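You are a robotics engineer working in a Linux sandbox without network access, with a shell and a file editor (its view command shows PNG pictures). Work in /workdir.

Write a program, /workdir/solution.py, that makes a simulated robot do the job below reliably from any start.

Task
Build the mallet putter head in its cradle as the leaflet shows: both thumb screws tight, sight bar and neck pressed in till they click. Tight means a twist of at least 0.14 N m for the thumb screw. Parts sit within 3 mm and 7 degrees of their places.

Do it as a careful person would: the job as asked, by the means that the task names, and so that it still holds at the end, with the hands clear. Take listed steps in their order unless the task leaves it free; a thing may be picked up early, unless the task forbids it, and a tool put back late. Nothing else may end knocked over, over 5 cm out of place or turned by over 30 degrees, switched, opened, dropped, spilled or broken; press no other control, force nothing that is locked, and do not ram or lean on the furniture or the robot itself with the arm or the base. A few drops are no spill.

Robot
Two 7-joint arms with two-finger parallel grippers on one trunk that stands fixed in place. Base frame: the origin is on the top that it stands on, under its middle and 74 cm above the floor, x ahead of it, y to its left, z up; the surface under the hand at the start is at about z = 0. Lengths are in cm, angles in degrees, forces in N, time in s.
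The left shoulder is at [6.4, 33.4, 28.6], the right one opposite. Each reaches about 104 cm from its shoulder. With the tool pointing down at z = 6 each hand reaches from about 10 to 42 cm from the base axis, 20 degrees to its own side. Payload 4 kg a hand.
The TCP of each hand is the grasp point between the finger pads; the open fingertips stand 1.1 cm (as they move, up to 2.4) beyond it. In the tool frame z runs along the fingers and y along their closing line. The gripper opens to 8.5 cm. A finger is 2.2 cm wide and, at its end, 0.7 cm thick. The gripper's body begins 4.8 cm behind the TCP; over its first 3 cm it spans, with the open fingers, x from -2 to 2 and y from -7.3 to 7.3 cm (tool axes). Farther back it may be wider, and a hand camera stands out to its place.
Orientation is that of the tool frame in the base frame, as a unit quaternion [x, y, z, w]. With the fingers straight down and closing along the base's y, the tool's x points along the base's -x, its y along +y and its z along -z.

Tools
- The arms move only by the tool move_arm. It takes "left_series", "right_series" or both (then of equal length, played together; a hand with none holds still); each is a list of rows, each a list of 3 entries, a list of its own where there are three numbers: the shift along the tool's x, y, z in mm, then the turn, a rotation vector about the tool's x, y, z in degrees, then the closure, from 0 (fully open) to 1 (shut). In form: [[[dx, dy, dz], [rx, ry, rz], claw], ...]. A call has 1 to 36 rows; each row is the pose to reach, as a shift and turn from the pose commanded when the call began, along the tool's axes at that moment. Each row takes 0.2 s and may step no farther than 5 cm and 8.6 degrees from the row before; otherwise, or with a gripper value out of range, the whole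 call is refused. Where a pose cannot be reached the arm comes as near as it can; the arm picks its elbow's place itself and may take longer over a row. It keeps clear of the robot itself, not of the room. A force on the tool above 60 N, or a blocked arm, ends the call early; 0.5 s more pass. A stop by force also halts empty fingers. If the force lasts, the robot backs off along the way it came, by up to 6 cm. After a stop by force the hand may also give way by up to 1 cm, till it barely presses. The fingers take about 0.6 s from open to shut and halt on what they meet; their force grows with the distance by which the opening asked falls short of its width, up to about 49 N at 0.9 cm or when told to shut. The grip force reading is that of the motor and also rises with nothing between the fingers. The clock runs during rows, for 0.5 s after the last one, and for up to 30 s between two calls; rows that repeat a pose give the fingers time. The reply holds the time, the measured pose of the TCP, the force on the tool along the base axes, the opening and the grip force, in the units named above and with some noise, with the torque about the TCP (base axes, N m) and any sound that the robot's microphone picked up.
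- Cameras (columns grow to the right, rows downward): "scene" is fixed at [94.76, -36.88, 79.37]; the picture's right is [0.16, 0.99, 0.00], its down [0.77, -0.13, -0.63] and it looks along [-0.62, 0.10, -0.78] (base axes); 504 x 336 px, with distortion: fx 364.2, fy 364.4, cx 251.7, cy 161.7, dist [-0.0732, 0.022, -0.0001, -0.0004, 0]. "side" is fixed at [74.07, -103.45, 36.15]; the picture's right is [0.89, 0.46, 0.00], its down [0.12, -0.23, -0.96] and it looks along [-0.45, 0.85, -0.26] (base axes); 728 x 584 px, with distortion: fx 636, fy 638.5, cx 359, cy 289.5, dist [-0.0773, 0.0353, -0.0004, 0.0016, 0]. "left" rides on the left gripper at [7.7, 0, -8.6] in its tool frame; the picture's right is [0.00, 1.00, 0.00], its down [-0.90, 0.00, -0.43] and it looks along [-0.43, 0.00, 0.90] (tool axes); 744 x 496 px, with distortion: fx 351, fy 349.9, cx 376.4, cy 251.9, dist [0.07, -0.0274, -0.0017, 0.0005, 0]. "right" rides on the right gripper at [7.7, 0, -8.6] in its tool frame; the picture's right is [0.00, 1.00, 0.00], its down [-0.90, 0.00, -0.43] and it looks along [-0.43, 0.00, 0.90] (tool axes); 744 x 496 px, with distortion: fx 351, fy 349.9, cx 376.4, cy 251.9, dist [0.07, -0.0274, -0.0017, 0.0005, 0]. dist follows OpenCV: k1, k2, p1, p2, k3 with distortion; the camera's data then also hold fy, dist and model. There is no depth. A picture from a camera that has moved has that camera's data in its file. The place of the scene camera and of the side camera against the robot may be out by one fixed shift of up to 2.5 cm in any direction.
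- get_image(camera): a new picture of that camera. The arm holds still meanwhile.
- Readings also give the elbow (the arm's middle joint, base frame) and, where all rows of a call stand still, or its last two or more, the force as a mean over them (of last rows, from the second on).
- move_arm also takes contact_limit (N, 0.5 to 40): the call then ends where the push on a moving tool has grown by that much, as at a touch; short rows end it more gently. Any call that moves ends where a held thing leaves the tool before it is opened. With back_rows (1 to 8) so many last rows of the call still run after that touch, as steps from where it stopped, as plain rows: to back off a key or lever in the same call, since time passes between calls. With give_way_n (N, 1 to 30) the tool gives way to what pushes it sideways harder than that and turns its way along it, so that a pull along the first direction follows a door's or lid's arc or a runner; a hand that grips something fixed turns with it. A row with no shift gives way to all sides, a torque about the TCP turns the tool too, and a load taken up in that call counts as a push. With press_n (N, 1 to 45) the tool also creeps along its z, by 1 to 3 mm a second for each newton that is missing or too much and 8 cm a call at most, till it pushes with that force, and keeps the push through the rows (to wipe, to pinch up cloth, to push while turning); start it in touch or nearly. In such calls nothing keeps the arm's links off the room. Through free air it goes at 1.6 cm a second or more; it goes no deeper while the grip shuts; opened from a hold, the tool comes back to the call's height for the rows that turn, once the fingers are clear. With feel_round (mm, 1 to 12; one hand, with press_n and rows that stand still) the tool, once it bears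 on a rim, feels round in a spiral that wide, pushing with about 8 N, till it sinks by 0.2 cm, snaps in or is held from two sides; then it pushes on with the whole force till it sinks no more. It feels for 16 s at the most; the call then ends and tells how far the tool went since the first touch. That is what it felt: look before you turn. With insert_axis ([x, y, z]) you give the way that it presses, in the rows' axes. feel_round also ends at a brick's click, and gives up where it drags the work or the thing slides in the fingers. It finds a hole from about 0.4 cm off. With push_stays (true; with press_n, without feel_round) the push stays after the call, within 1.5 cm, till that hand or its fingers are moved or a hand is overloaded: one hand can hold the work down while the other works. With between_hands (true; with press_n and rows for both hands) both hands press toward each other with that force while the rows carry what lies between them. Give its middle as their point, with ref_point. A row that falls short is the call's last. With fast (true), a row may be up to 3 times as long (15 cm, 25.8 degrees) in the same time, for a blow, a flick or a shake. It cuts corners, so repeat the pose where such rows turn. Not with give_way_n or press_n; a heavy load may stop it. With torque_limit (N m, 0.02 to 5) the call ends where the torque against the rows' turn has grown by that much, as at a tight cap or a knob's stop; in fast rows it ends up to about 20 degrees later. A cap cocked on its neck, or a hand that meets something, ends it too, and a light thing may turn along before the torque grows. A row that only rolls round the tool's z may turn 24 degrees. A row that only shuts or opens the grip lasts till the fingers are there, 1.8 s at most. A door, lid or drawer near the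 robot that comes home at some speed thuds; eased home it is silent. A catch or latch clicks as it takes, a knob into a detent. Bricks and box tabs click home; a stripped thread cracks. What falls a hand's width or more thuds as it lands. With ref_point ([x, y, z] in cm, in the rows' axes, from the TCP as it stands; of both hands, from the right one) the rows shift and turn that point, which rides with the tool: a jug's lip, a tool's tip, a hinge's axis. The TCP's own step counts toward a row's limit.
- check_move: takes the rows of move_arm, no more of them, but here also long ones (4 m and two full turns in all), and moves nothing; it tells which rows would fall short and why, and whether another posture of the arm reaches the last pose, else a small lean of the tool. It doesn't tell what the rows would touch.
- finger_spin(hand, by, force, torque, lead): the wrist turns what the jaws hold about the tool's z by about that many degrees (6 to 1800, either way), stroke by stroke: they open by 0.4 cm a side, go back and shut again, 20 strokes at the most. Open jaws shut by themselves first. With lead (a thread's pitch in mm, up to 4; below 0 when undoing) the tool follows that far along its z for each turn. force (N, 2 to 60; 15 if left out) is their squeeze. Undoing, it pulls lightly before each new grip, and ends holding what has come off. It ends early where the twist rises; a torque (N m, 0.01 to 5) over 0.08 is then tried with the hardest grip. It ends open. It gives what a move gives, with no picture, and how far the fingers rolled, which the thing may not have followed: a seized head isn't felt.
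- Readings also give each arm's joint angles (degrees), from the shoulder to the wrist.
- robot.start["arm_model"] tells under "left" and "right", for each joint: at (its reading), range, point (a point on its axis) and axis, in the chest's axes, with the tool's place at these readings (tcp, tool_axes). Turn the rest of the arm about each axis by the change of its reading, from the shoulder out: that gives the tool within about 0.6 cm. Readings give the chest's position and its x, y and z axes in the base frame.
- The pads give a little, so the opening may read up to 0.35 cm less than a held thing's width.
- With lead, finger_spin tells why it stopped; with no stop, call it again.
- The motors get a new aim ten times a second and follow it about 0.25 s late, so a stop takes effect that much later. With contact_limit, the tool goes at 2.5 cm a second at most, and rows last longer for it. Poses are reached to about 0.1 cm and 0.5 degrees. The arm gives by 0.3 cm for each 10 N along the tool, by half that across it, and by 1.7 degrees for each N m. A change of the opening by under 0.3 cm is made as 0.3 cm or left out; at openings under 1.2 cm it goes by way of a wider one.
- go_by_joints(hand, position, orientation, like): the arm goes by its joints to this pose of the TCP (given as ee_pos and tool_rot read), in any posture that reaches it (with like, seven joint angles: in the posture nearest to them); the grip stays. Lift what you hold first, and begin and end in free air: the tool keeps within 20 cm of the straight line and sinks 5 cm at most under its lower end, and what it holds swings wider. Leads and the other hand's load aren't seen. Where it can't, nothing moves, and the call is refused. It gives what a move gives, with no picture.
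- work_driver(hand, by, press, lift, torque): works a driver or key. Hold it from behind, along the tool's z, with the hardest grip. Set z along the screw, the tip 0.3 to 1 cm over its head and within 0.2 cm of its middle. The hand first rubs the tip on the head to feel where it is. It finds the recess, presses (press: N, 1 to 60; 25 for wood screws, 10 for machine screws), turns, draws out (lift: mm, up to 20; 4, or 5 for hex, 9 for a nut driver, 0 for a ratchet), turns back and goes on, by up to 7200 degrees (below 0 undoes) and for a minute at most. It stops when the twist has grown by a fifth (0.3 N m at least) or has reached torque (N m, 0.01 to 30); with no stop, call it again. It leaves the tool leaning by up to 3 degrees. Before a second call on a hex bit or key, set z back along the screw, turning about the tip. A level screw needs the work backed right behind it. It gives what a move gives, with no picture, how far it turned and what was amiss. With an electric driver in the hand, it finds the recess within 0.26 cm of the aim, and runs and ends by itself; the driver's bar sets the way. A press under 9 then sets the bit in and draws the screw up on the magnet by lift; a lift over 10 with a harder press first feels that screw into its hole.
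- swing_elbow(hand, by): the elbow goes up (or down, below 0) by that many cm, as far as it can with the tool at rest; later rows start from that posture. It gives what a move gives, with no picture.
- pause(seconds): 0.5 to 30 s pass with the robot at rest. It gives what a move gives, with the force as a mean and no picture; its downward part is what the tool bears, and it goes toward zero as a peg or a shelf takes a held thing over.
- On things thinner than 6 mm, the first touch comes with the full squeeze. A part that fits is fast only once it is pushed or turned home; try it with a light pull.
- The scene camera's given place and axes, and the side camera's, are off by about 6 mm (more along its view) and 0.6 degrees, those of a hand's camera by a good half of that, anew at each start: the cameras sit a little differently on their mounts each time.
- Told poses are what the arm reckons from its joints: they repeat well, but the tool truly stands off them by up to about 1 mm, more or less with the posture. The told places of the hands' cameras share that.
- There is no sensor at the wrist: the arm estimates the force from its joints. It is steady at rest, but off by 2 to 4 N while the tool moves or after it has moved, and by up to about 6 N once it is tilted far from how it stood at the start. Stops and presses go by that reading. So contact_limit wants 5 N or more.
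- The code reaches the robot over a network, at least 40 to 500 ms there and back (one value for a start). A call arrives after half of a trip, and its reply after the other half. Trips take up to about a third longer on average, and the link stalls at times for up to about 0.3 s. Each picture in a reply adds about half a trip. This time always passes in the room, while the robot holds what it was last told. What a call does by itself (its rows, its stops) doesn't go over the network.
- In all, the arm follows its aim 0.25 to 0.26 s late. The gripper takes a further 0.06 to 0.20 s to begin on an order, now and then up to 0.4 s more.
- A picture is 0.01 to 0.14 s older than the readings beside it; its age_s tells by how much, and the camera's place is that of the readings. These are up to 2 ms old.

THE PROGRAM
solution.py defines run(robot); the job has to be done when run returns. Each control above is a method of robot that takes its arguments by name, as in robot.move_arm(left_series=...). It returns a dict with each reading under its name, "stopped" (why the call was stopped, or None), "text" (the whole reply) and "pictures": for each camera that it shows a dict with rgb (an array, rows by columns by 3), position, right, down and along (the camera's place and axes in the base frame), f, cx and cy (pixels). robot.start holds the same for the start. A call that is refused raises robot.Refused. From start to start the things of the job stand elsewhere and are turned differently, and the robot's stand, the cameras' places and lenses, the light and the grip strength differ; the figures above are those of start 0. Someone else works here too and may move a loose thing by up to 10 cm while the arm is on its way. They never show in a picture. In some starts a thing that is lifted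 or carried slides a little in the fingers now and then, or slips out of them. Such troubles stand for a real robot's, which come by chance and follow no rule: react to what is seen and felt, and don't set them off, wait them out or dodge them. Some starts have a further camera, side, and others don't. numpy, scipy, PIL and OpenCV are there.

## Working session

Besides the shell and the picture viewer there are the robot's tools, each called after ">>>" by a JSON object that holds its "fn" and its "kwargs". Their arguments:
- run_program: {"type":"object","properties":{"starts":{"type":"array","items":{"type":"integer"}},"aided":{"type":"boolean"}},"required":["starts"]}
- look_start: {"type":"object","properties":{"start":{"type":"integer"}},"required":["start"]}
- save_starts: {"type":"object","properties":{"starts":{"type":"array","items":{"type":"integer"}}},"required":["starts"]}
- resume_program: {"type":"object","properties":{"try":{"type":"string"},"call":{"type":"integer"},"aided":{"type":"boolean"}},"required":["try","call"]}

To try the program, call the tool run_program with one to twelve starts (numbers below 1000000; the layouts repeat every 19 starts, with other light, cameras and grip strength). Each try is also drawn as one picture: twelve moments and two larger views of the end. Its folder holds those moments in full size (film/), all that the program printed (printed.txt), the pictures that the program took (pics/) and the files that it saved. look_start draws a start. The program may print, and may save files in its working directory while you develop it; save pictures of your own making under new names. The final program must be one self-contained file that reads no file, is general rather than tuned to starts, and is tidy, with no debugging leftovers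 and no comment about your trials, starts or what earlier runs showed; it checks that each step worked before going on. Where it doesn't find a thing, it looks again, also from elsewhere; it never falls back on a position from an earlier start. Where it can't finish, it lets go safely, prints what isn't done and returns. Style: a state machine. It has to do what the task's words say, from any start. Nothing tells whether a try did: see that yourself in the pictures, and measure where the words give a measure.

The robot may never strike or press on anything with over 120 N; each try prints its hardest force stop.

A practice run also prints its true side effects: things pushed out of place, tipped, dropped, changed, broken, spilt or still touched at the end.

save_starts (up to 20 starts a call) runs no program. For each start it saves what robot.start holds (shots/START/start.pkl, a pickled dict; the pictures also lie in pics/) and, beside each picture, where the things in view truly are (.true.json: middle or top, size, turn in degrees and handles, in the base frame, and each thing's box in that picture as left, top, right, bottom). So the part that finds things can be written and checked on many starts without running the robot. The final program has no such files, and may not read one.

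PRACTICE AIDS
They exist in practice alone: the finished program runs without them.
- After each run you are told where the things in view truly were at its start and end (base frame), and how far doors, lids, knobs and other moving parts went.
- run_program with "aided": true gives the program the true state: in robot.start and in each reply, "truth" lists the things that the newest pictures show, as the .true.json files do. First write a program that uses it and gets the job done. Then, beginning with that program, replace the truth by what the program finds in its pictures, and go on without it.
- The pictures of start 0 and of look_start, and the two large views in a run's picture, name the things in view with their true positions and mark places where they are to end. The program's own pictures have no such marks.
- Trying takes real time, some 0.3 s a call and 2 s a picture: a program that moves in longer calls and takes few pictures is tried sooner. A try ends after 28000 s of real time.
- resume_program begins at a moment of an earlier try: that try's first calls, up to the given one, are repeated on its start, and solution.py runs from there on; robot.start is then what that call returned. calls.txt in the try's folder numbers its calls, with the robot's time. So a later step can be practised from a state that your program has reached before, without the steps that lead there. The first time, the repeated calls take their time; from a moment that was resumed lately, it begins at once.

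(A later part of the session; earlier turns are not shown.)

```bash
cd /workdir && cat src/40_find.py
```

```text
# ------------------------------------------------------------------------------------------------
# The scene: what stands where
# ------------------------------------------------------------------------------------------------

WORK_DEPTH = 38.0
CELL = 0.35
TABLE = np.stack(np.meshgrid(np.arange(-12, 82, CELL), np.arange(-72, 62, CELL)), -1)
NECK_BERTHS = [flat(*BLOCK_SOCKET, 0.2, yaw) for yaw in (0, 90, 180, 270)]
BERTHS = {INSERT: [shift(*BLOCK_SLOT, 0.2)],
          NECK: [berth @ shift(z=0.6) @ turn(*lean) @ shift(z=-0.6)
                 for berth in NECK_BERTHS for lean in ((0, 0), (5, 0), (4, 4))],
          SCREW: [shift(*place, 0.3) for place in BLOCK_HOLES]}


def lifted(points, heights):
    return np.concatenate([points, np.broadcast_to(heights, points.shape[:-1])[..., None]], -1)


def sharpest(views, point, count):
    """The views that show a point largest."""
    views = [view for view in views if view.shows(view.project(point))]
    return sorted(views, key=lambda view: np.linalg.norm(view.eye - point))[:count]


def blobs(image, size):
    return cv2.GaussianBlur(image, (0, 0), size) - cv2.GaussianBlur(image, (0, 0), 2 * size)


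class Scene:
    """The things on the table, as far as they are known."""

    def __init__(self):
        self.things = []
        self.table = np.zeros(TABLE.shape[:2], bool)
        self.mat = np.zeros(TABLE.shape[:2], np.float32)

    def all(self, kind):
        return [thing for thing in self.things if thing.kind is kind]

    def first(self, kind):
        return next(iter(self.all(kind)), None)

    def missing(self):
        return [kind for kind, count in STOCK.items() if len(self.all(kind)) < count]

    def around(self, thing, reach):
        return [other for other in self.things if other is not thing and other.kind is not LEAFLET
                and np.linalg.norm(other.centre - thing.centre)
                < other.kind.solid.radius + thing.kind.solid.radius + reach]

    def depth(self, points):
        """How far points are behind the cradle, towards the wall."""
        cradle = self.first(CRADLE)
        return apply(inverse(cradle.pose), points)[..., 1] if cradle else np.zeros(points.shape[:-1])

    def height(self, places, kind):
        """How high the things that could carry one of this kind stand at the places (x, y)."""
        heights = np.zeros(places.shape[:-1])
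        carriers = CARRIERS[:CARRIERS.index(kind) if kind in CARRIERS else None]
        for thing in self.things:
            if thing.seated or thing.kind in carriers and not thing.held:
                near = np.linalg.norm(places - thing.centre[:2], axis=-1) < thing.kind.solid.radius
                if near.any():
                    back = inverse(thing.pose)
                    starts = apply(back, lifted(places[near], 20.0))
                    drop = thing.kind.solid.hit(starts, np.tile(-back[:3, 2], (len(starts), 1)))
                    heights[near] = np.maximum(heights[near], 20 - drop)
        return heights

    def gap(self, balls, ignore=()):
        """For each set of balls (pose, ball, 4), the least gap to the table and what is on it.
        Gaps over 2 count as 2; tall things and the wall behind the leaflet get a margin."""
        centres, radii = balls[..., :3].reshape(-1, 3), balls[..., 3].reshape(-1)
        gaps = np.minimum(centres[:, 2] - radii, 2.0)
        solids = [(thing.kind.solid, thing.pose, 1.5 if thing.kind is LEAFLET else 0.0)
                  for thing in self.things if thing not in ignore]
        for solid, pose, margin in solids + [(POLE, np.eye(4), 0.7)]:
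            corners = apply(pose, solid.corners)
            near = np.flatnonzero(centres[:, 2] - radii < corners[:, 2].max() + 2 + margin)
            for axis in (0, 1):
                reach = radii[near] + 2 + margin
                near = near[(centres[near, axis] + reach > corners[:, axis].min())
                            & (centres[near, axis] - reach < corners[:, axis].max())]
            if len(near):
                distance = solid.distance(apply(inverse(pose), centres[near]))
                gaps[near] = np.minimum(gaps[near], distance - radii[near] - margin)
        gaps = np.minimum(gaps, WORK_DEPTH - self.depth(centres) - radii)
        return gaps.reshape(balls.shape[:2]).min(1)

    def note_mat(self, views):
        """Keeps track of the cells where the bare mat shows.  The table is convex, and reaches as
        far as its mat has been seen."""
        votes = sum(sample(np.where(view.coloured("mat"), 1, -1).astype(np.float32) * view.clear,
                           view.project(lifted(TABLE, 0.0))) for view in views)
        self.mat = np.where(np.abs(votes) > 0.5, 0.6 * self.mat + votes, self.mat)
        cells = cv2.erode((votes > 0.5).astype(np.uint8), np.ones((7, 7), np.uint8)) | self.table
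        if cells.any():
            self.table = cv2.fillConvexPoly(cells, cv2.convexHull(cv2.findNonZero(cells)), 1) > 0

    def room(self, but):
        """For each cell of the table, how far it is to anything but that thing and the bare mat."""
        def fill(prisms, pose, value):
            for prism in prisms:
                outline = (apply(pose, prism.corners)[:, :2] - TABLE[0, 0]) / CELL
                cv2.fillConvexPoly(bare, cv2.convexHull(np.rint(outline).astype(np.int32)), value)

        bare = cv2.medianBlur((self.table & (self.mat >= 0)).astype(np.uint8), 5)
        fill([rod(but.kind.solid.radius + 1, 0, 1)], shift(*but.centre), 1)
        fill(POLE.add[:2], np.eye(4), 0)
        for thing in self.things:
            if thing is not but:
                fill(thing.kind.solid.add, thing.pose, 0)
        return CELL * cv2.distanceTransform(bare, cv2.DIST_L2, 5)

    def evidence(self, view, colour, but=None):
        """For each pixel 1 if it has the colour, -1 if it has another, and 0 if that tells
        nothing.  What known things show of themselves never counts for the colour."""
        plain = np.where(view.coloured(colour), 1, -1).astype(np.float32)
        evidence = plain.copy()
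        for thing in sorted(self.things, key=lambda thing: CARRIERS.index(thing.kind) if thing.kind in CARRIERS else 9):
            cover = view.silhouette(thing.kind.solid, thing.pose)
            if thing is but or not cover.any():
                continue
            area = cv2.dilate(cover, np.ones((5, 5), np.uint8)) > 0
            own = area & view.coloured(thing.kind.colour)
            if thing.kind is CRADLE:
                top = view.silhouette(Solid(CRADLE.solid.add[:1]), thing.pose) > 0
                grey, light = view.coloured("steel"), view.colours[1]
                evidence[area & grey & ~top] = 0
                evidence[top & grey & (light < np.median(light[cover > 0]) + 0.45)] = -1
            elif thing.kind is BODY:
                evidence[own & (plain > 0)] = 0
            elif thing.kind in CARRIERS:
                evidence[cover > 0] = plain[cover > 0]
                evidence[own] = -1
            else:
                evidence[area if thing.kind is LEAFLET else own] = 0
        return evidence * view.clear


class Search:
    """Looks for things of one kind in some views; but: a known thing that is sought anew."""

    def __init__(self, scene, kind, views, but=None):
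        self.scene, self.kind, self.views, self.but = scene, kind, views, but
        self.evidence = {view: scene.evidence(view, kind.colour, but) for view in views}

    def places(self):
        """Where there is about the right amount of the kind's colour, likeliest first."""
        kind = self.kind
        points = lifted(TABLE, self.scene.height(TABLE, kind) + kind.size[2].clip(0, 2) * 0.6)
        total, weights = np.zeros(TABLE.shape[:2]), np.full(TABLE.shape[:2], 1e-9)
        for view, evidence in self.evidence.items():
            values = sample(evidence, view.project(points))
            weight = np.abs(values) * (40 / np.linalg.norm(points - view.eye, axis=-1)) ** 4
            total, weights = total + weight * (values > 0), weights + weight
        size = max(0.4 * kind.solid.radius, 0.7) / CELL
        footprint = np.zeros((101, 101), np.float32)
        for prism in kind.solid.add:
            outline = apply(kind.rests[0], prism.corners)[:, :2] / CELL + 50
            cv2.fillConvexPoly(footprint, cv2.convexHull(np.rint(outline).astype(np.int32)), 1)
        response = blobs((total / weights).astype(np.float32), size) / blobs(footprint, size).max()
        peaks = response >= cv2.dilate(response, np.ones((2 * int(size) + 1,) * 2, np.uint8))
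        peaks &= (response > 0.25) & (weights > 0.1) & self.scene.table & (self.scene.depth(points) < 28)
        return TABLE[peaks][np.argsort(np.abs(np.log(response[peaks])))]

    def outlines(self, place, count):
        """The resting poses near a place whose outlines match the colour best."""
        kind, cell = self.kind, self.kind.solid.radius / 13
        offsets = cell * np.stack(np.meshgrid(*[np.arange(-31, 32)] * 2), -1)
        levels = np.unique(self.scene.height(place + offsets[22:41:9, 22:41:9], kind).round(1))
        views, matches = sharpest(self.views, np.r_[place, 1.0], 2), []
        for level, rest in itertools.product(levels[-3:] if views else (), kind.rests):
            height = level + apply(rest, kind.solid.centre)[2]
            patches = [sample(self.evidence[view], view.project(lifted(place + offsets, height)))
                       for view in views]
            for yaw in kind.yaws(rest, 12):
                pose, total = flat(*place, level, yaw) @ rest, 0
                for view, patch in zip(views, patches):
                    inside = np.zeros((45, 45), np.uint8)
                    for prism in kind.solid.add:
                        rays = apply(pose, prism.corners) - view.eye
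                        shadow = view.eye + rays * (height - view.eye[2]) / rays[:, 2:]
                        outline = np.rint(16 * ((shadow[:, :2] - place) / cell + 22)).astype(np.int32)
                        cv2.fillConvexPoly(inside, cv2.convexHull(outline), 1, shift=4)
                    ring = cv2.dilate(inside, np.ones((5, 5), np.uint8)) - inside
                    template = (inside / inside.sum() - ring / ring.sum()).astype(np.float32)
                    total = total + cv2.matchTemplate(patch, template, cv2.TM_CCORR) / len(views) / 2
                _, score, _, best = cv2.minMaxLoc(total)
                matches.append((score, shift(*cell * (np.array(best) - 9)) @ pose))
        matches.sort(key=lambda match: -match[0])
        chosen = []
        for score, pose in matches:
            if score > max(0.3, matches[0][0] - 0.15) and len(chosen) < count:
                if all(kind.mismatch(pose, other)[1] > 25 or abs(pose[2, 3] - other[2, 3]) > 0.5
                       for other in chosen):
                    chosen.append(pose)
        return chosen

    def leaning(self, pose):
        """The pose, lowered on to whatever is under it so that its middle comes lowest."""
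        centre = apply(pose, self.kind.solid.centre)
        points = apply(pose, self.kind.balls[:, :3]) - centre
        ground = self.scene.height(centre[:2] + 0.9 * points[:, :2], self.kind)
        height, slope_x, slope_y = linprog(
            [1, 0, 0], -np.c_[np.ones(len(points)), points[:, :2]], points[:, 2] - ground,
            bounds=[(0, None), (-0.7, 0.7), (-0.7, 0.7)]).x
        lean = swung(shift(*centre[:2], height), 2, (-slope_x, -slope_y, 1))
        return lean @ shift(*-centre) @ pose

    def grounded(self, pose, eye):
        """The pose, moved along the line of sight till it touches what is under it."""
        centre, points = apply(pose, self.kind.solid.centre), apply(pose, self.kind.balls[:, :3])
        ground = self.scene.height(0.1 * centre[:2] + 0.9 * points[:, :2], self.kind)
        return shift(*(centre - eye) * (points[:, 2] - ground).min() / (eye - centre)[2]) @ pose

    def agreement(self, pose, views, others):
        """How well the colour fills the outline of the thing at this pose, and ends there."""
        inner, outer = [], []
        for view in views:
            pixels = view.project(apply(pose, self.kind.solid.corners))
            low, high = pixels.min(0), pixels.max(0)
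            step = max((high - low).max() / 40, 1.0)
            grid = np.stack(np.meshgrid(*[np.arange(a - 4 * step, b + 4 * step, step)
                                          for a, b in zip(low, high)]), -1)
            rays = view.rays(grid)
            depths = [thing.kind.solid.hit(apply(inverse(thing.pose), view.eye[None]),
                                           rays @ thing.pose[:3, :3]).reshape(grid.shape[:2])
                      for thing in [Thing(self.kind, pose)] + others]
            inside = np.isfinite(depths[0]) & (depths[0] <= np.min(depths, axis=0) + 0.1)
            near = cv2.dilate(inside.astype(np.uint8), np.ones((7, 7), np.uint8)) > 0
            values = sample(self.evidence[view], grid)
            inner.append(values[inside])
            outer.append(values[near & np.isinf(depths[0])])
        inner, outer = np.concatenate(inner), np.concatenate(outer)
        return (inner.sum() / (0.7 * np.abs(inner).sum() + 0.3 * len(inner) + 1)
                - outer.sum() / (0.7 * np.abs(outer).sum() + 0.3 * len(outer) + 1)) / 2

    def measure(self, pose, spread, error):
        """The thing near a pose that may be off by so many cm, fitted to the edges and rated."""
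        thing = Thing(self.kind, pose, spread)
        views = sharpest(self.views, thing.centre, 3)
        if views:
            others = [other for other in self.scene.around(thing, 0.5) if other is not self.but]
            thing.scale = views[0].scale(thing.centre)
            thing.matches = fit_edges([thing], views, spread, reaches_for(error, thing.scale), others)
            if spread is LOOSE:
                thing.pose = self.grounded(thing.pose, views[0].eye)
                thing.matches = fit_edges([thing], views, (0.5, 0.5, 0.04, 3, 3, 5), (3, 2, 2), others)
            thing.colour = self.agreement(thing.pose, views, others)
        return thing

    def in_berths(self, place=None):
        """Readings of the holes of the parts block that are meant for the kind, or of those near a place."""
        block = self.scene.first(BLOCK)
        poses = [block.pose @ berth for berth in BERTHS.get(self.kind, ())] if block else []
        return [self.measure(pose, SHAKY if self.kind is NECK else FIRM, 0.4) for pose in poses
                if place is None or np.linalg.norm(pose[:2, 3] - place) < self.kind.solid.radius]

    def examine(self, place):
        """The best reading of what lies at a place."""
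        kind, error = self.kind, 0.25 + 0.09 * self.kind.solid.radius
        found = [self.measure(pose, FIRM, error) for pose in self.outlines(place, 5)]
        found.sort(key=lambda thing: -thing.merit)
        best = max(found[:1] + self.in_berths(place) + [Thing(kind, shift(*place))], key=lambda thing: thing.merit)
        if kind.pinches and found:
            starts = [pose for pose in (self.leaning(thing.pose) for thing in found[:2])
                      if all(kind.mismatch(pose, thing.pose)[1] > 6 for thing in found[:2])]
            for pose in starts + [best.pose] * (kind in (CROWN, BAR)):
                thing = self.measure(pose, LOOSE, error)
                if thing.merit > best.merit + (0.02 if kind is CROWN else 0.04):
                    best = thing
        return best

    def candidates(self, wanted):
        """Readings of the likely places, till enough of them are beyond doubt."""
        found = self.in_berths()
        for place in self.places()[:wanted + 8]:
            sure = [thing for thing in found if thing.score > SURE]
            if len(sure) >= wanted:
                break
            if not any(np.linalg.norm(thing.centre[:2] - place) < self.kind.solid.radius for thing in sure):
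                found.append(self.examine(place))
        return [thing for thing in found if thing.score > LIKELY]


def find_things(scene, views):
    """Adds to the scene the missing things that the views show; large ones first."""
    scene.note_mat(views)
    groups = [[kind] for kind in CARRIERS] + [[kind for kind in STOCK if kind not in CARRIERS]]
    for kinds in groups:
        found = [thing for kind in kinds if kind in scene.missing()
                 for thing in Search(scene, kind, views).candidates(STOCK[kind] - len(scene.all(kind)))]
        added = []
        for thing in sorted(found, key=lambda thing: -thing.score - 0.01 * thing.kind.solid.radius):
            if thing.kind in scene.missing() and not any(thing.overlaps(other) for other in added):
                added.append(thing)
                scene.things.append(thing)
        if kinds == [CRADLE]:
            if CRADLE in scene.missing():
                return
            if not scene.first(LEAFLET):
                scene.things.append(find_leaflet(scene, views))


def review_things(scene, view, point):
    """Measures anew the loose things round a point, and forgets those that are not there."""
    for thing in sorted(scene.things, key=lambda thing: -thing.kind.solid.radius):
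        shown = view.shows(view.project(apply(thing.pose, thing.kind.balls[:, :3]))).mean()
        if (thing.seated or thing.held or thing.kind is LEAFLET or shown < 0.6
                or np.linalg.norm(thing.centre - point) > 15 + thing.kind.solid.radius):
            continue
        search = Search(scene, thing.kind, [view], thing)
        fresh = search.measure(thing.pose, thing.spread, 0.4)
        if fresh.score < SURE or fresh.scale > 1.25 * thing.scale:
            fresh = max(fresh, search.examine(thing.centre[:2]), key=lambda reading: reading.merit)
        if fresh.score < LIKELY:
            scene.things.remove(thing)
        elif fresh.scale > 0.8 * thing.scale or np.linalg.norm(fresh.centre - thing.centre) > 0.5:
            thing.adopt(fresh)


def measure_in_hand(kind, held, view):
    """The part in the fingers: at its known pose in the tool frame, or slid between the pads."""
    def fit(motion, spread):
        thing = Thing(kind, view.tool @ tips @ motion @ inverse(tips) @ held)
        thing.scale = view.scale(thing.centre)
        thing.matches = fit_edges([thing], [view], spread, reaches_for(0.2, thing.scale), axes=view.tool[:3, :3])
        return thing

    tips = shift(z=tip_reach(view.opening) - 0.4)
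    firm = fit(np.eye(4), (0.15, 0.03, 0.04, 1.0, 2.0, 1.0))
    slid = max((fit(shift(x, 0, z) @ turn(y=angle), (0.3, 0.03, 0.2, 2.0, 5.0, 1.0))
                for x, z, angle in itertools.product((-0.3, 0, 0.3), (0, 0.3), (-10, 0, 10))),
               key=lambda thing: thing.edges)
    return slid if slid.edges > firm.edges + 0.08 else firm


def find_leaflet(scene, views):
    """The leaflet stands behind the cradle: print within the rim of its front, and none without."""
    front = shift(y=-9.65) @ turn(x=-27.6)
    along, up = np.linspace(-20, 20, 15), np.linspace(1, 22, 6)
    inside = apply(front, [(x, 0, 0.8) for x in along] + [(x, 0, z) for x in (-20.2, 20.2) for z in up])
    outside = np.vstack([[(x, -10.8, 0) for x in along],
                         apply(front, [(x, 0, z) for x in (-22, 22) for z in up])])
    points, signs = np.vstack([inside, outside]), np.repeat([1, -1], len(inside))
    maps = [(view, scene.evidence(view, "print")) for view in views]
    cradle = scene.first(CRADLE).pose

    def rate(guesses):
        world = carried([cradle @ flat(x, y, 0, yaw) for x, y, yaw in guesses], np.c_[points, signs])
        return sum(sample(evidence, view.project(world[..., :3])) @ signs for view, evidence in maps)

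    x, y, yaw = climb(rate, (-30, 15, -30), (30, 40, 30), (3, 0.8, 2))
    return Thing(LEAFLET, cradle @ flat(x, y, 0, yaw))
```

```bash
cd /workdir && cat src/50_arm.py src/55_scene.py src/60_plan.py
```

```text
# ------------------------------------------------------------------------------------------------
# Arms
# ------------------------------------------------------------------------------------------------

ROW_SHIFT, ROW_TURN = 4.2, 7.6


def line(start, goal, step=ROW_SHIFT):
    """Poses from start (left out) straight to goal, a row apart."""
    distance, angle = difference(start, goal)
    count = int(max(distance / step, angle / ROW_TURN)) + 1
    return [between(start, goal, k / count) for k in range(1, count + 1)]


def raised(pose, by):
    return shift(z=by) @ pose


class Chain:
    """The kinematics of an arm."""

    def __init__(self, start, side):
        model = start["arm_model"][side]
        chest = pose_of(np.array(start["chest axes"], float).T, start["chest position"])
        self.at, self.range = np.array(model["at"], float), np.array(model["range"], float)
        self.tool = chest @ pose_of(Rotation.from_matrix(np.array(model["tool_axes"]).T).as_matrix(),
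                                    model["tcp"])
        points, axes = apply(chest, model["point"]), unit(np.array(model["axis"]) @ chest[:3, :3].T)
        self.base = np.array([points[0, 0], points[0, 1], 0.0])
        self.shoulder = np.array([points[0, 0], points[0, 1], points[1, 2]])
        self.lines = np.stack([np.c_[points, np.ones(7)], np.c_[axes, np.zeros(7)]], -1)
        self.twists = np.zeros((7, 4, 4))
        self.twists[:, :3, :3] = cross(np.eye(3)[None], axes[:, None])
        self.twists[:, :3, 3] = cross(points, axes)
        self.squares = self.twists @ self.twists

    def forward(self, joints):
        """The pose of the tool, and a point and the axis of each joint."""
        angles = np.radians(joints - self.at)[:, None, None]
        frames = np.eye(4) + np.sin(angles) * self.twists + (1 - np.cos(angles)) * self.squares
        for k in range(1, 7):
            frames[k] = frames[k - 1] @ frames[k]
        lines = frames @ self.lines
        return frames[6] @ self.tool, lines[:, :3, 0], lines[:, :3, 1]

    def follow(self, joints, poses):
        """The joint angles along the poses, each reached by the least motion, as the arm does it.
        None if a pose is out of reach or a joint comes near its limit."""
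        margin = np.array([5, 5, 5, 2.5, 6, 4, 6])
        low = np.minimum(self.range[:, 0] + margin, joints - 0.3)
        high = np.maximum(self.range[:, 1] - margin, joints + 0.3)
        track = []
        tool, points, axes = self.forward(joints)
        for pose in poses:
            for _ in range(12):
                error = np.concatenate([
                    pose[:3, 3] - tool[:3, 3],
                    30 * np.radians(rotation_vector(pose[:3, :3] @ tool[:3, :3].T))])
                if error @ error < 0.02:
                    break
                slopes = np.concatenate([cross(axes, tool[:3, 3] - points), 30 * axes], 1)
                step = np.degrees(slopes @ np.linalg.solve(slopes.T @ slopes + np.eye(6), error))
                joints = joints + step * min(1, 10 / np.abs(step).max())
                tool, points, axes = self.forward(joints)
            else:
                return None
            if (joints < low).any() or (joints > high).any():
                return None
            track.append(joints)
        return track

    def link_balls(self, joints):
        """Balls that cover the base and the upper arm (the first 13), and the forearm."""
        points = self.forward(joints)[1]
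        stations = ((self.base, self.shoulder, (4.9, 4.9, 4.9, 5.0, 5.6, 6.6)),
                    (self.shoulder, points[3], (7.2, 6.6, 5.6, 5.2, 5.2, 5.8, 6.6)),
                    (points[3], points[5], (6.6, 5.6, 5.0, 4.6, 4.8, 5.2)))
        return np.vstack([np.c_[np.linspace(a, b, len(radii)), radii] for a, b, radii in stations])

    def to_polar(self, tool):
        """Radius and azimuth of the wrist, height of the TCP, the tool's lean (two) and roll."""
        x, y, _ = apply(tool, (0, 0, -WRIST)) - self.base
        azimuth = np.degrees(np.arctan2(y, x))
        local = turn(z=-azimuth) @ tool
        plumb = swung(local, 2, -UP)
        lean = rotation_vector(local[:3, :3] @ plumb[:3, :3].T)
        return np.array([np.hypot(x, y), azimuth, tool[2, 3], lean[0], lean[1], yaw_of(plumb)])

    def from_polar(self, polar):
        radius, azimuth, height, lean_x, lean_y, roll = polar
        tool = (shift(*self.base) @ turn(z=azimuth) @ shift(radius) @ turn(lean_x, lean_y)
                @ turn(z=roll) @ turn(x=180) @ shift(z=WRIST))
        tool[2, 3] = height
        return tool

    def sweep(self, start, goal, winding=0, bow=0.0):
        """Poses from start to goal round the arm's base, bowed in or out on the way."""
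        start = self.to_polar(start)
        change = self.to_polar(goal) - start + (0, 0, 0, 0, 0, winding)

        def at(share):
            bowed = bow * np.sin(np.pi * share)
            return self.from_polar(start + share * change + (bowed, 0, 0, 0, 0, 0))

        marks = [at(k / 8) for k in range(9)]
        rates = np.array([difference(a, b) for a, b in zip(marks, marks[1:])])
        count = int(8 * (rates / (ROW_SHIFT, ROW_TURN)).max()) + 1
        return [at(k / count) for k in range(1, count)] + [goal]

    def strain(self, tools):
        """How awkward tool poses are with the elbow up; inf where they are out of reach."""
        offset = tools[:, :3, 3] - WRIST * tools[:, :3, 2] - self.shoulder
        span = np.linalg.norm(offset, axis=1)
        along = offset / span[:, None]
        above = unit(UP - along * along[:, 2:])
        cosine = np.clip((31.4 ** 2 + span ** 2 - 42.1 ** 2) / (2 * 31.4 * span), -1, 1)[:, None]
        forearm = cosine * along - np.sqrt(1 - cosine ** 2) * above
        bend = np.degrees(np.arccos(np.clip((forearm * tools[:, :3, 2]).sum(1), -1, 1)))
        inwards = -(unit(offset[:, :2]) * unit(tools[:, :2, 0])).sum(1)
        strain = (np.clip(31 - span, 0, None) / 4 + np.clip(span - 65, 0, None) / 5
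                  + np.clip(bend - 95, 0, None) / 10 + 3 * np.clip(inwards - 0.6, 0, None))
        return np.where((span > 25.3) & (span < 72.3) & (bend < 113), strain, np.inf)


class Arm:
    """An arm with its hand and camera.  Both arms share the newest readings."""

    def __init__(self, robot, side, readings):
        self.robot, self.side, self.readings = robot, side, readings
        self.chain, self.lens = Chain(robot.start, side), Lens()
        self.asked = FULL_OPENING
        self.parked, self.parking, self.parked_balls = False, None, None
        self.open_views = []

    def read(self, name):
        return np.array(self.readings[self.side + "_" + name], float)

    @property
    def tool(self):
        return pose_of(Rotation.from_quat(self.read("tool_rot")).as_matrix(), self.read("ee_pos"))

    @property
    def joints(self):
        return self.read("joint angles")

    @property
    def opening(self):
        return float(np.clip(self.read("opening"), 0, FULL_OPENING))

    def balls(self, joints=None):
        """Balls that cover the arm and its hand, as it stands or at other joint angles."""
        joints = self.joints if joints is None else joints
        hand = carried(self.chain.forward(joints)[0], hand_balls(FULL_OPENING))[0]
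        return np.vstack([self.chain.link_balls(joints), hand[hand[:, 3] > 0]])

    def call(self, control, **arguments):
        reply = getattr(self.robot, control)(**arguments)
        self.readings.update(reply)
        return reply

    def rows(self, poses):
        back, claw = inverse(self.tool), float(1 - self.asked / FULL_OPENING)
        return [[(10 * step[:3, 3]).tolist(), rotation_vector(step[:3, :3]).tolist(), claw]
                for step in (back @ pose for pose in poses)]

    def move(self, poses, **options):
        """Runs through the poses; gives why the arm stopped early, or None."""
        poses = list(poses)
        while poses:
            start = self.tool
            poses[:1] = line(start, poses[0], 4.9)
            count = next((k for k, pose in enumerate(poses)
                          if k == 36 or difference(start, pose)[1] > 125), len(poses))
            series = {self.side + "_series": self.rows(poses[:count])}
            stopped = self.call("move_arm", **series, **options)["stopped"]
            if stopped:
                return stopped
            poses = poses[count:]
        return None

    def settle(self, pose, tolerance=0.02):
        """Takes out what is left between the measured pose and the wanted one."""
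        for _ in range(3):
            distance, angle = difference(self.tool, pose)
            if distance < tolerance and angle < 10 * tolerance:
                break
            self.move([pose])

    def set_opening(self, opening):
        self.asked = float(np.clip(opening, 0, FULL_OPENING))
        self.move([self.tool])

    def raise_elbow(self):
        """Swings the elbow back over the line from the shoulder to the wrist, if it has strayed."""
        points = self.chain.forward(self.joints)[1] - self.chain.shoulder
        if abs(points[3] @ unit(cross(UP, points[5]))) > 9:
            self.call("swing_elbow", hand=self.side, by=30)

    def can_reach(self, poses):
        """Asks the robot, which also knows how near it may come to itself."""
        reply = self.robot.check_move(**{self.side + "_series": self.rows(poses)})
        return "fall short" not in reply["text"]

    def view(self, picture, other):
        blinds = np.vstack([self.chain.link_balls(self.joints)[:13], other.balls()])
        return View(picture, self.lens, self.tool, self.opening, blinds)

    def look(self, other):
        return self.view(self.robot.get_image(camera=self.side)["pictures"][self.side], other)


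# ------------------------------------------------------------------------------------------------
# Keeping clear of things
# ------------------------------------------------------------------------------------------------

def ball_gap(balls, others):
    """The least gap between balls (pose, ball, 4) and others (the same, or one set for all)."""
    others = others.reshape((-1,) + others.shape[-2:])
    squares = ((balls[..., :3] ** 2).sum(-1)[:, :, None] + (others[..., :3] ** 2).sum(-1)[:, None]
               - 2 * balls[..., :3] @ others[..., :3].transpose(0, 2, 1))
    gaps = np.sqrt(np.maximum(squares, 0)) - balls[:, :, None, 3] - others[:, None, :, 3]
    return gaps.min((1, 2))


class Router:
    """Finds ways for an arm while the other one stands still."""

    def __init__(self, scene, arm, other_balls):
        self.scene, self.chain, self.other_balls = scene, arm.chain, other_balls

    def gaps(self, track, poses, balls, ignore):
        """At each pose, the gap round the hand (given as balls) and the gap round the arm."""
        hand = carried(poses, balls)
        links = np.array([self.chain.link_balls(joints) for joints in track])
        arm = np.min([self.scene.gap(links[:, 7:], ignore),
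                      ball_gap(np.concatenate([hand, links[:, 6:]], 1), self.other_balls) - 0.5,
                      ball_gap(hand, links[:, :13])], axis=0)
        return self.scene.gap(hand, ignore), arm

    def straight(self, joints, poses, ignore=()):
        """The joint angles at the end of a short way close to the work, or None."""
        track = self.chain.follow(joints, poses)
        if track is None or self.gaps(track, poses, HAND_BALLS, ignore)[1].min() < 0:
            return None
        return track[-1]

    def route(self, joints, start, goal, balls, ignore=(), floor=0.0):
        """A way through free air and the joint angles at its end, or None.  The balls cover the
        hand and its load; between the ends they keep above the floor."""
        lows = [(lambda at: (at[0, :, 2] - at[0, :, 3]).min())(carried(pose, balls))
                for pose in (start, goal)]
        roll = self.chain.to_polar(goal)[5] - self.chain.to_polar(start)[5]
        windings = [0] if abs(roll) < 100 else [0, -360 * np.sign(roll)]
        shapes = ((0, 0), (5, 0), (0, -10), (11, 0), (5, 8), (11, -14), (31, 0), (31, -15))
        for (height, bow), winding in itertools.product(shapes, windings):
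            top, end = (raised(pose, max(max(height, floor) - low, 0))
                        for pose, low in zip((start, goal), lows))
            poses = line(start, top) + self.chain.sweep(top, end, winding, bow) + line(end, goal)
            poses = [b for a, b in zip([start] + poses, poses) if not np.allclose(a, b)] or [goal]
            hand = self.scene.gap(carried([start] + poses, balls), ignore)
            if hand[1:].min() < min(1.0, hand[0] - 0.1, max(hand[-1] - 0.1, 0.2)):
                continue
            track = self.chain.follow(joints, poses)
            if track is not None:
                arm = self.gaps([joints] + track, [start] + poses, balls, ignore)[1]
                if arm[1:].min() >= min(0.0, arm[0] - 0.1) and arm[-1] >= 0:
                    return poses, track[-1]
        return None


# ------------------------------------------------------------------------------------------------
# Planning grips and transfers
# ------------------------------------------------------------------------------------------------

FINGER_MARGIN = 0.12
LEAST_SLACK = 0.8
STEEPEST = 67.0
TRAVEL_HEIGHT = 5.0
STOP_COST = 3.0


class Grip:
    """The pose of the tool in the frame of a part that it holds."""

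    def __init__(self, pose, width, cost):
        self.pose, self.width, self.cost = pose, width, cost


@functools.lru_cache(maxsize=None)
def grips_of(kind):
    """For each pinch and slant, the grips that hold best and keep the fingers off the floor,
    as the part lies in any one way or in any two."""
    floors = [rest[2] for rest in kind.rests] + [np.array([0, 0, 1, -kind.sink])]
    sides, depths = np.array(list(itertools.product(np.linspace(-0.9, 0.9, 13),
                                                    np.linspace(-0.2, 1.3, 31)))).T
    grips = []
    for pinch, slant in itertools.product(kind.pinches, range(-180, 180, 15)):
        aim = pinch.frame @ DOWN @ turn(y=slant)
        facing = [floor for floor in floors if abs(floor[:3] @ aim[:3, 1]) < 0.1
                  and angle_between(floor[:3], -aim[:3, 2]) < STEEPEST]
        if not facing:
            continue
        patch = apply(inverse(aim) @ pinch.frame, np.array(list(itertools.product(
            np.linspace(-1, 1, 9), [0], np.linspace(-1, 1, 15)))) * (pinch.patch[0], 0, pinch.patch[1]))
        covered = ((np.abs(patch[:, 0] - sides[:, None]) < 1.05) & (patch[:, 2] < depths[:, None])).mean(1)
        costs = pinch.cost + 1.5 * (1 - covered) + 0.15 * np.abs(sides) + 0.1 * depths
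        tools = np.array([aim @ shift(side, 0, depth - tip_reach(pinch.width))
                          for side, depth in zip(sides, depths)])
        shut, ajar = (carried(tools, hand_balls(pinch.width + slack)) for slack in (0.12, LEAST_SLACK))
        usable = covered > 0.25
        for balls, margin in ((shut, 0.02), (ajar, 0.1)):
            gaps = kind.solid.distance(balls[usable, :, :3]) - balls[usable, :, 3]
            usable[usable] = gaps.min(1) > margin
        above = [(shut[..., :3] @ floor[:3] + floor[3] - shut[..., 3]).min(1) > FINGER_MARGIN
                 for floor in facing]
        best = {np.argmin(np.where(usable & first & second, costs, np.inf))
                for first, second in itertools.combinations_with_replacement(above, 2)
                if (usable & first & second).any()}
        grips += [Grip(tools[k] @ turn(z=flip), pinch.width, costs[k]) for k in best for flip in (0, 180)]
    return grips


def unlikeness(these, those):
    """For each pair of poses, from 0 where they are turned alike to 4 where half a turn apart."""
    return 3 - np.einsum("aij,bij->ab", these[:, :3, :3], those[:, :3, :3])


def hover_of(tool):
    return raised(tool @ shift(z=-3), 3)


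class Stand:
    """A pose at which a part is taken or left.  rim: the height of the surface that it sinks into
    there, or is set on.  tools (spin, grip): the poses of a hand that holds it there.
    costs (arm, spin, grip): how much each of these is to be avoided."""

    def __init__(self, pose, rim, tools, costs):
        self.pose, self.rim, self.tools, self.costs = pose, rim, tools, costs

    def rule_out(self, arm, tool, angle=10):
        turned = 3 - np.einsum("sgij,ij->sg", self.tools[..., :3, :3], tool[:3, :3])
        near = np.linalg.norm(self.tools[..., :3, 3] - tool[:3, 3], axis=-1) < 1.5
        self.costs[arm][near & (turned < np.radians(angle) ** 2)] = np.inf


class Transfer:
    """One carrying of a thing by an arm, from one pose of the tool to another.  The goal is the
    thing's pose at its end."""

    def __init__(self, arm, thing, grip, pick, place, rim):
        self.arm, self.thing, self.grip = arm, thing, grip
        self.pick, self.place, self.rim = pick, place, rim
        self.goal = place @ inverse(grip.pose)
        self.to_seat = False

    def balls(self):
        """What the hand and its load take up."""
        load = carried(inverse(self.grip.pose), self.thing.kind.balls)[0]
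        return np.vstack([hand_balls(self.grip.width), load])

    def depth(self):
        """How far the thing sinks in at its goal."""
        return self.rim - apply(self.goal, self.thing.kind.solid.corners)[:, 2].min()

    def above_goal(self):
        return raised(self.place, self.depth() + (3.0 if self.thing.kind in CARRIERS else 2.0))


class Planner:
    """Plans the moving of one thing, with the arm that is not at work taken as parked."""

    def __init__(self, scene, arms, thing, ignore=()):
        self.scene, self.arms, self.thing, self.absent = scene, arms, thing, list(ignore)
        self.ignore, self.grips = self.absent + [thing], grips_of(thing.kind)
        self.routers = [Router(scene, arm, other.parked_balls) for arm, other in zip(arms, arms[::-1])]
        self.reached, self.carries = {}, {}

    def stand(self, pose, rim=0.0, care=1.0):
        """care: how much a leaning hand is to be avoided there."""
        kind = self.thing.kind
        if kind.round and 20 < tilt_of(pose) < 160:
            pose = pose @ turn(z=np.degrees(np.arctan2(pose[2, 1], pose[2, 0])))
        tools = (pose @ kind.spins)[:, None] @ np.array([grip.pose for grip in self.grips])
        leans, slopes = lean_of(tools), np.abs(tools[..., 2, 1])
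        costs = np.where((leans < STEEPEST) & (slopes < (0.2 if kind.round else 0.6)),
                         care * ((leans / 45) ** 2 + leans / 60), np.inf)
        strains = np.array([arm.chain.strain(tools.reshape(-1, 4, 4)).reshape(costs.shape)
                            for arm in self.arms])
        costs[np.isinf(strains.min(0))] = np.inf
        for width in {grip.width for grip in self.grips}:
            for slack, lift in ((0.0, 0.0), (LEAST_SLACK, 0.0), (1.5, 0.5)):
                chosen = np.isfinite(costs) & [grip.width == width for grip in self.grips]
                if chosen.any():
                    balls = carried(shift(z=lift) @ tools[chosen], hand_balls(width + slack))
                    gaps = self.scene.gap(balls, self.ignore)
                    costs[chosen] += 2 * np.clip(0.6 - gaps, 0, 1) if lift else np.where(gaps > 0.03, 0, np.inf)
        return Stand(pose, rim, tools, costs + strains)

    def free_spots(self):
        """Places on the bare mat with room for the thing and the hand, and their costs."""
        scene, thing = self.scene, self.thing
        room = scene.room(thing) - np.hypot(*thing.kind.size[:2]) / 2
        reach, home, way = ([np.linalg.norm(TABLE - point[:2], axis=-1) for point in points] for points in (
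            [arm.chain.base for arm in self.arms], [scene.first(CRADLE).centre], [thing.centre]))
        costs = (0.4 * np.clip(5 - room, 0, None) + 0.01 * (home[0] + way[0])
                 + 0.02 * np.abs(np.array(reach) - 40).min(0))
        costs[(room < 1.5) | (np.min(reach, axis=0) < 20) | (scene.depth(lifted(TABLE, 0.0)) > 14)] = np.inf
        spots = []
        while len(spots) < 10 and np.isfinite(costs.min()):
            best = np.unravel_index(np.argmin(costs), costs.shape)
            spots.append((costs[best], TABLE[best]))
            costs[np.linalg.norm(TABLE - TABLE[best], axis=-1) < 9] = np.inf
        return spots

    def stops(self):
        """Stands at which the thing can be left for a new grip."""
        kind, stands = self.thing.kind, []
        present = max(range(len(kind.rests)), key=lambda k: kind.rests[k][2, :3] @ self.thing.pose[2, :3])
        for cost, spot in self.free_spots():
            for rest in (kind.rests[k] for k in sorted({*range(kind.stands), present})):
                for yaw in kind.yaws(rest, 45):
                    stands.append(self.stand(flat(*spot, 0, yaw) @ rest))
                    stands[-1].costs += cost / 2 + STOP_COST / 2
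        block = self.scene.first(BLOCK)
        for berth in NECK_BERTHS if block and kind is NECK else ():
            stands.append(self.stand(block.pose @ berth, block.pose[2, 3] + 1.4))
            stands[-1].costs += STOP_COST / 2
        return [stand for stand in stands if np.isfinite(stand.costs).any()]

    def reach(self, a, tool, width):
        """The joint angles with which the empty hand gets to a hold and lifts from it, or None."""
        key = a, width, tool.round(3).tobytes()
        if key not in self.reached:
            arm, router, ajar = self.arms[a], self.routers[a], hand_balls(width + LEAST_SLACK)
            entry = line(hover_of(tool), tool, 1.0)
            way = (self.scene.gap(carried(entry, ajar), self.ignore).min() > 0.03
                   and router.route(arm.joints, arm.tool, hover_of(tool), ajar, self.ignore, TRAVEL_HEIGHT))
            self.reached[key] = router.straight(way[1], entry[1::2] + [raised(tool, 3)], self.ignore) if way else None
        return self.reached[key]

    def can_carry(self, a, transfer):
        key = a, transfer.pick.round(3).tobytes(), transfer.place.round(3).tobytes()
        if key not in self.carries:
            router, joints = self.routers[a], self.reach(a, transfer.pick, transfer.grip.width)
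            way = router.route(joints, raised(transfer.pick, 3), transfer.above_goal(), transfer.balls(),
                               self.ignore, TRAVEL_HEIGHT)
            ending = [transfer.place] + line(transfer.place, hover_of(transfer.place), 2.0)
            self.carries[key] = bool(way) and router.straight(way[1], ending, self.ignore) is not None
        return self.carries[key]

    def link(self, source, target, a, g):
        """The transfer between two stands by that arm and grip.  If it does not work out, the
        costs of the stands are raised, and it gives None."""
        picks, places = source.tools[:, g], target.tools[:, g]
        costs = source.costs[a, :, g, None] + target.costs[a, :, g] + 0.1 * unlikeness(picks, places)
        i, j = np.unravel_index(np.argmin(costs), costs.shape)
        for stand, tool in ((source, picks[i]), (target, places[j])):
            if self.reach(a, tool, self.grips[g].width) is None:
                stand.rule_out(a, tool)
                return None
        transfer = Transfer(self.arms[a], self.thing, self.grips[g], picks[i], places[j], target.rim)
        if self.can_carry(a, transfer):
            return transfer
        source.costs[a, i, g] += 0.3
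        target.costs[a, j, g] += 2.0
        return None

    def search(self, stands, endings, limit):
        """The transfers of the cheapest chain from the first stand on that stands the test.
        endings: what it costs to end at each stand."""
        efforts = np.add.outer([0.4 * arm.parked for arm in self.arms], [grip.cost + 0.01 for grip in self.grips])
        for _ in range(200):
            holds = np.array([stand.costs.min(1) for stand in stands], np.float32)
            links = (holds + efforts.astype(np.float32))[:, None] + holds
            costs, before = dijkstra(links.min((2, 3)), indices=0, return_predecessors=True)
            chain = [np.argmin(costs + endings)]
            if not (costs + endings)[chain[0]] < limit:
                break
            self.cost = (costs + endings)[chain[0]]
            while chain[0]:
                chain.insert(0, before[chain[0]])
            transfers = [self.link(stands[s], stands[t], *np.unravel_index(np.argmin(links[s, t]), efforts.shape))
                         for s, t in zip(chain, chain[1:])]
            if all(transfers):
                return transfers
        return []

    def plan(self, seat, rim, banned=()):
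        """The transfers that bring the thing to its seat, or with no seat out of the way.
        banned: arms and poses with which a pick has failed."""
        stands = [self.stand(self.thing.pose)]
        for arm, tool in banned:
            stands[0].rule_out(self.arms.index(arm), tool, 20)
        if np.isinf(stands[0].costs).all():
            return []
        if seat is None:
            stands += [stand for stand in self.stops() if difference(stand.pose, self.thing.pose)[0] > 5]
            usual = self.thing.kind.rests[0][2, :3]
            endings = [np.inf] + [angle_between(stand.pose[2, :3], usual) / 30 for stand in stands[1:]]
            return self.search(stands, endings, np.inf)
        stands.append(self.stand(seat, rim, 2.0))
        transfers = self.search(stands, [np.inf, 0], STOP_COST + 1)
        if not transfers:
            stands += self.stops()
            transfers = self.search(stands, [np.inf, 0] + [np.inf] * (len(stands) - 2), 40)
        if transfers:
            transfers[-1].to_seat = True
        return transfers


def viewpoints(scene, arm, point, distance, like):
    """Costs and tool poses from which the arm's camera sees the point well, the handiest first."""
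    aim = DOWN @ shift(*-apply(MOUNT, distance * unit((0, -0.06, 1))))
    leans = [(0, 0)] + list(itertools.product((18, 33), range(0, 360, 45)))
    tools = np.array([shift(*point) @ turn(z=way) @ turn(y=lean) @ turn(z=yaw - way) @ aim
                      for lean, way in leans for yaw in range(0, 360, 20)])
    costs = arm.chain.strain(tools) + lean_of(tools) / 12 + 0.15 * unlikeness(like[None], tools)[0]
    costs[scene.gap(carried(tools, hand_balls(FULL_OPENING))) < 1.5] = np.inf
    return [(costs[k], tools[k]) for k in np.argsort(costs)[:25] if np.isfinite(costs[k])]
```

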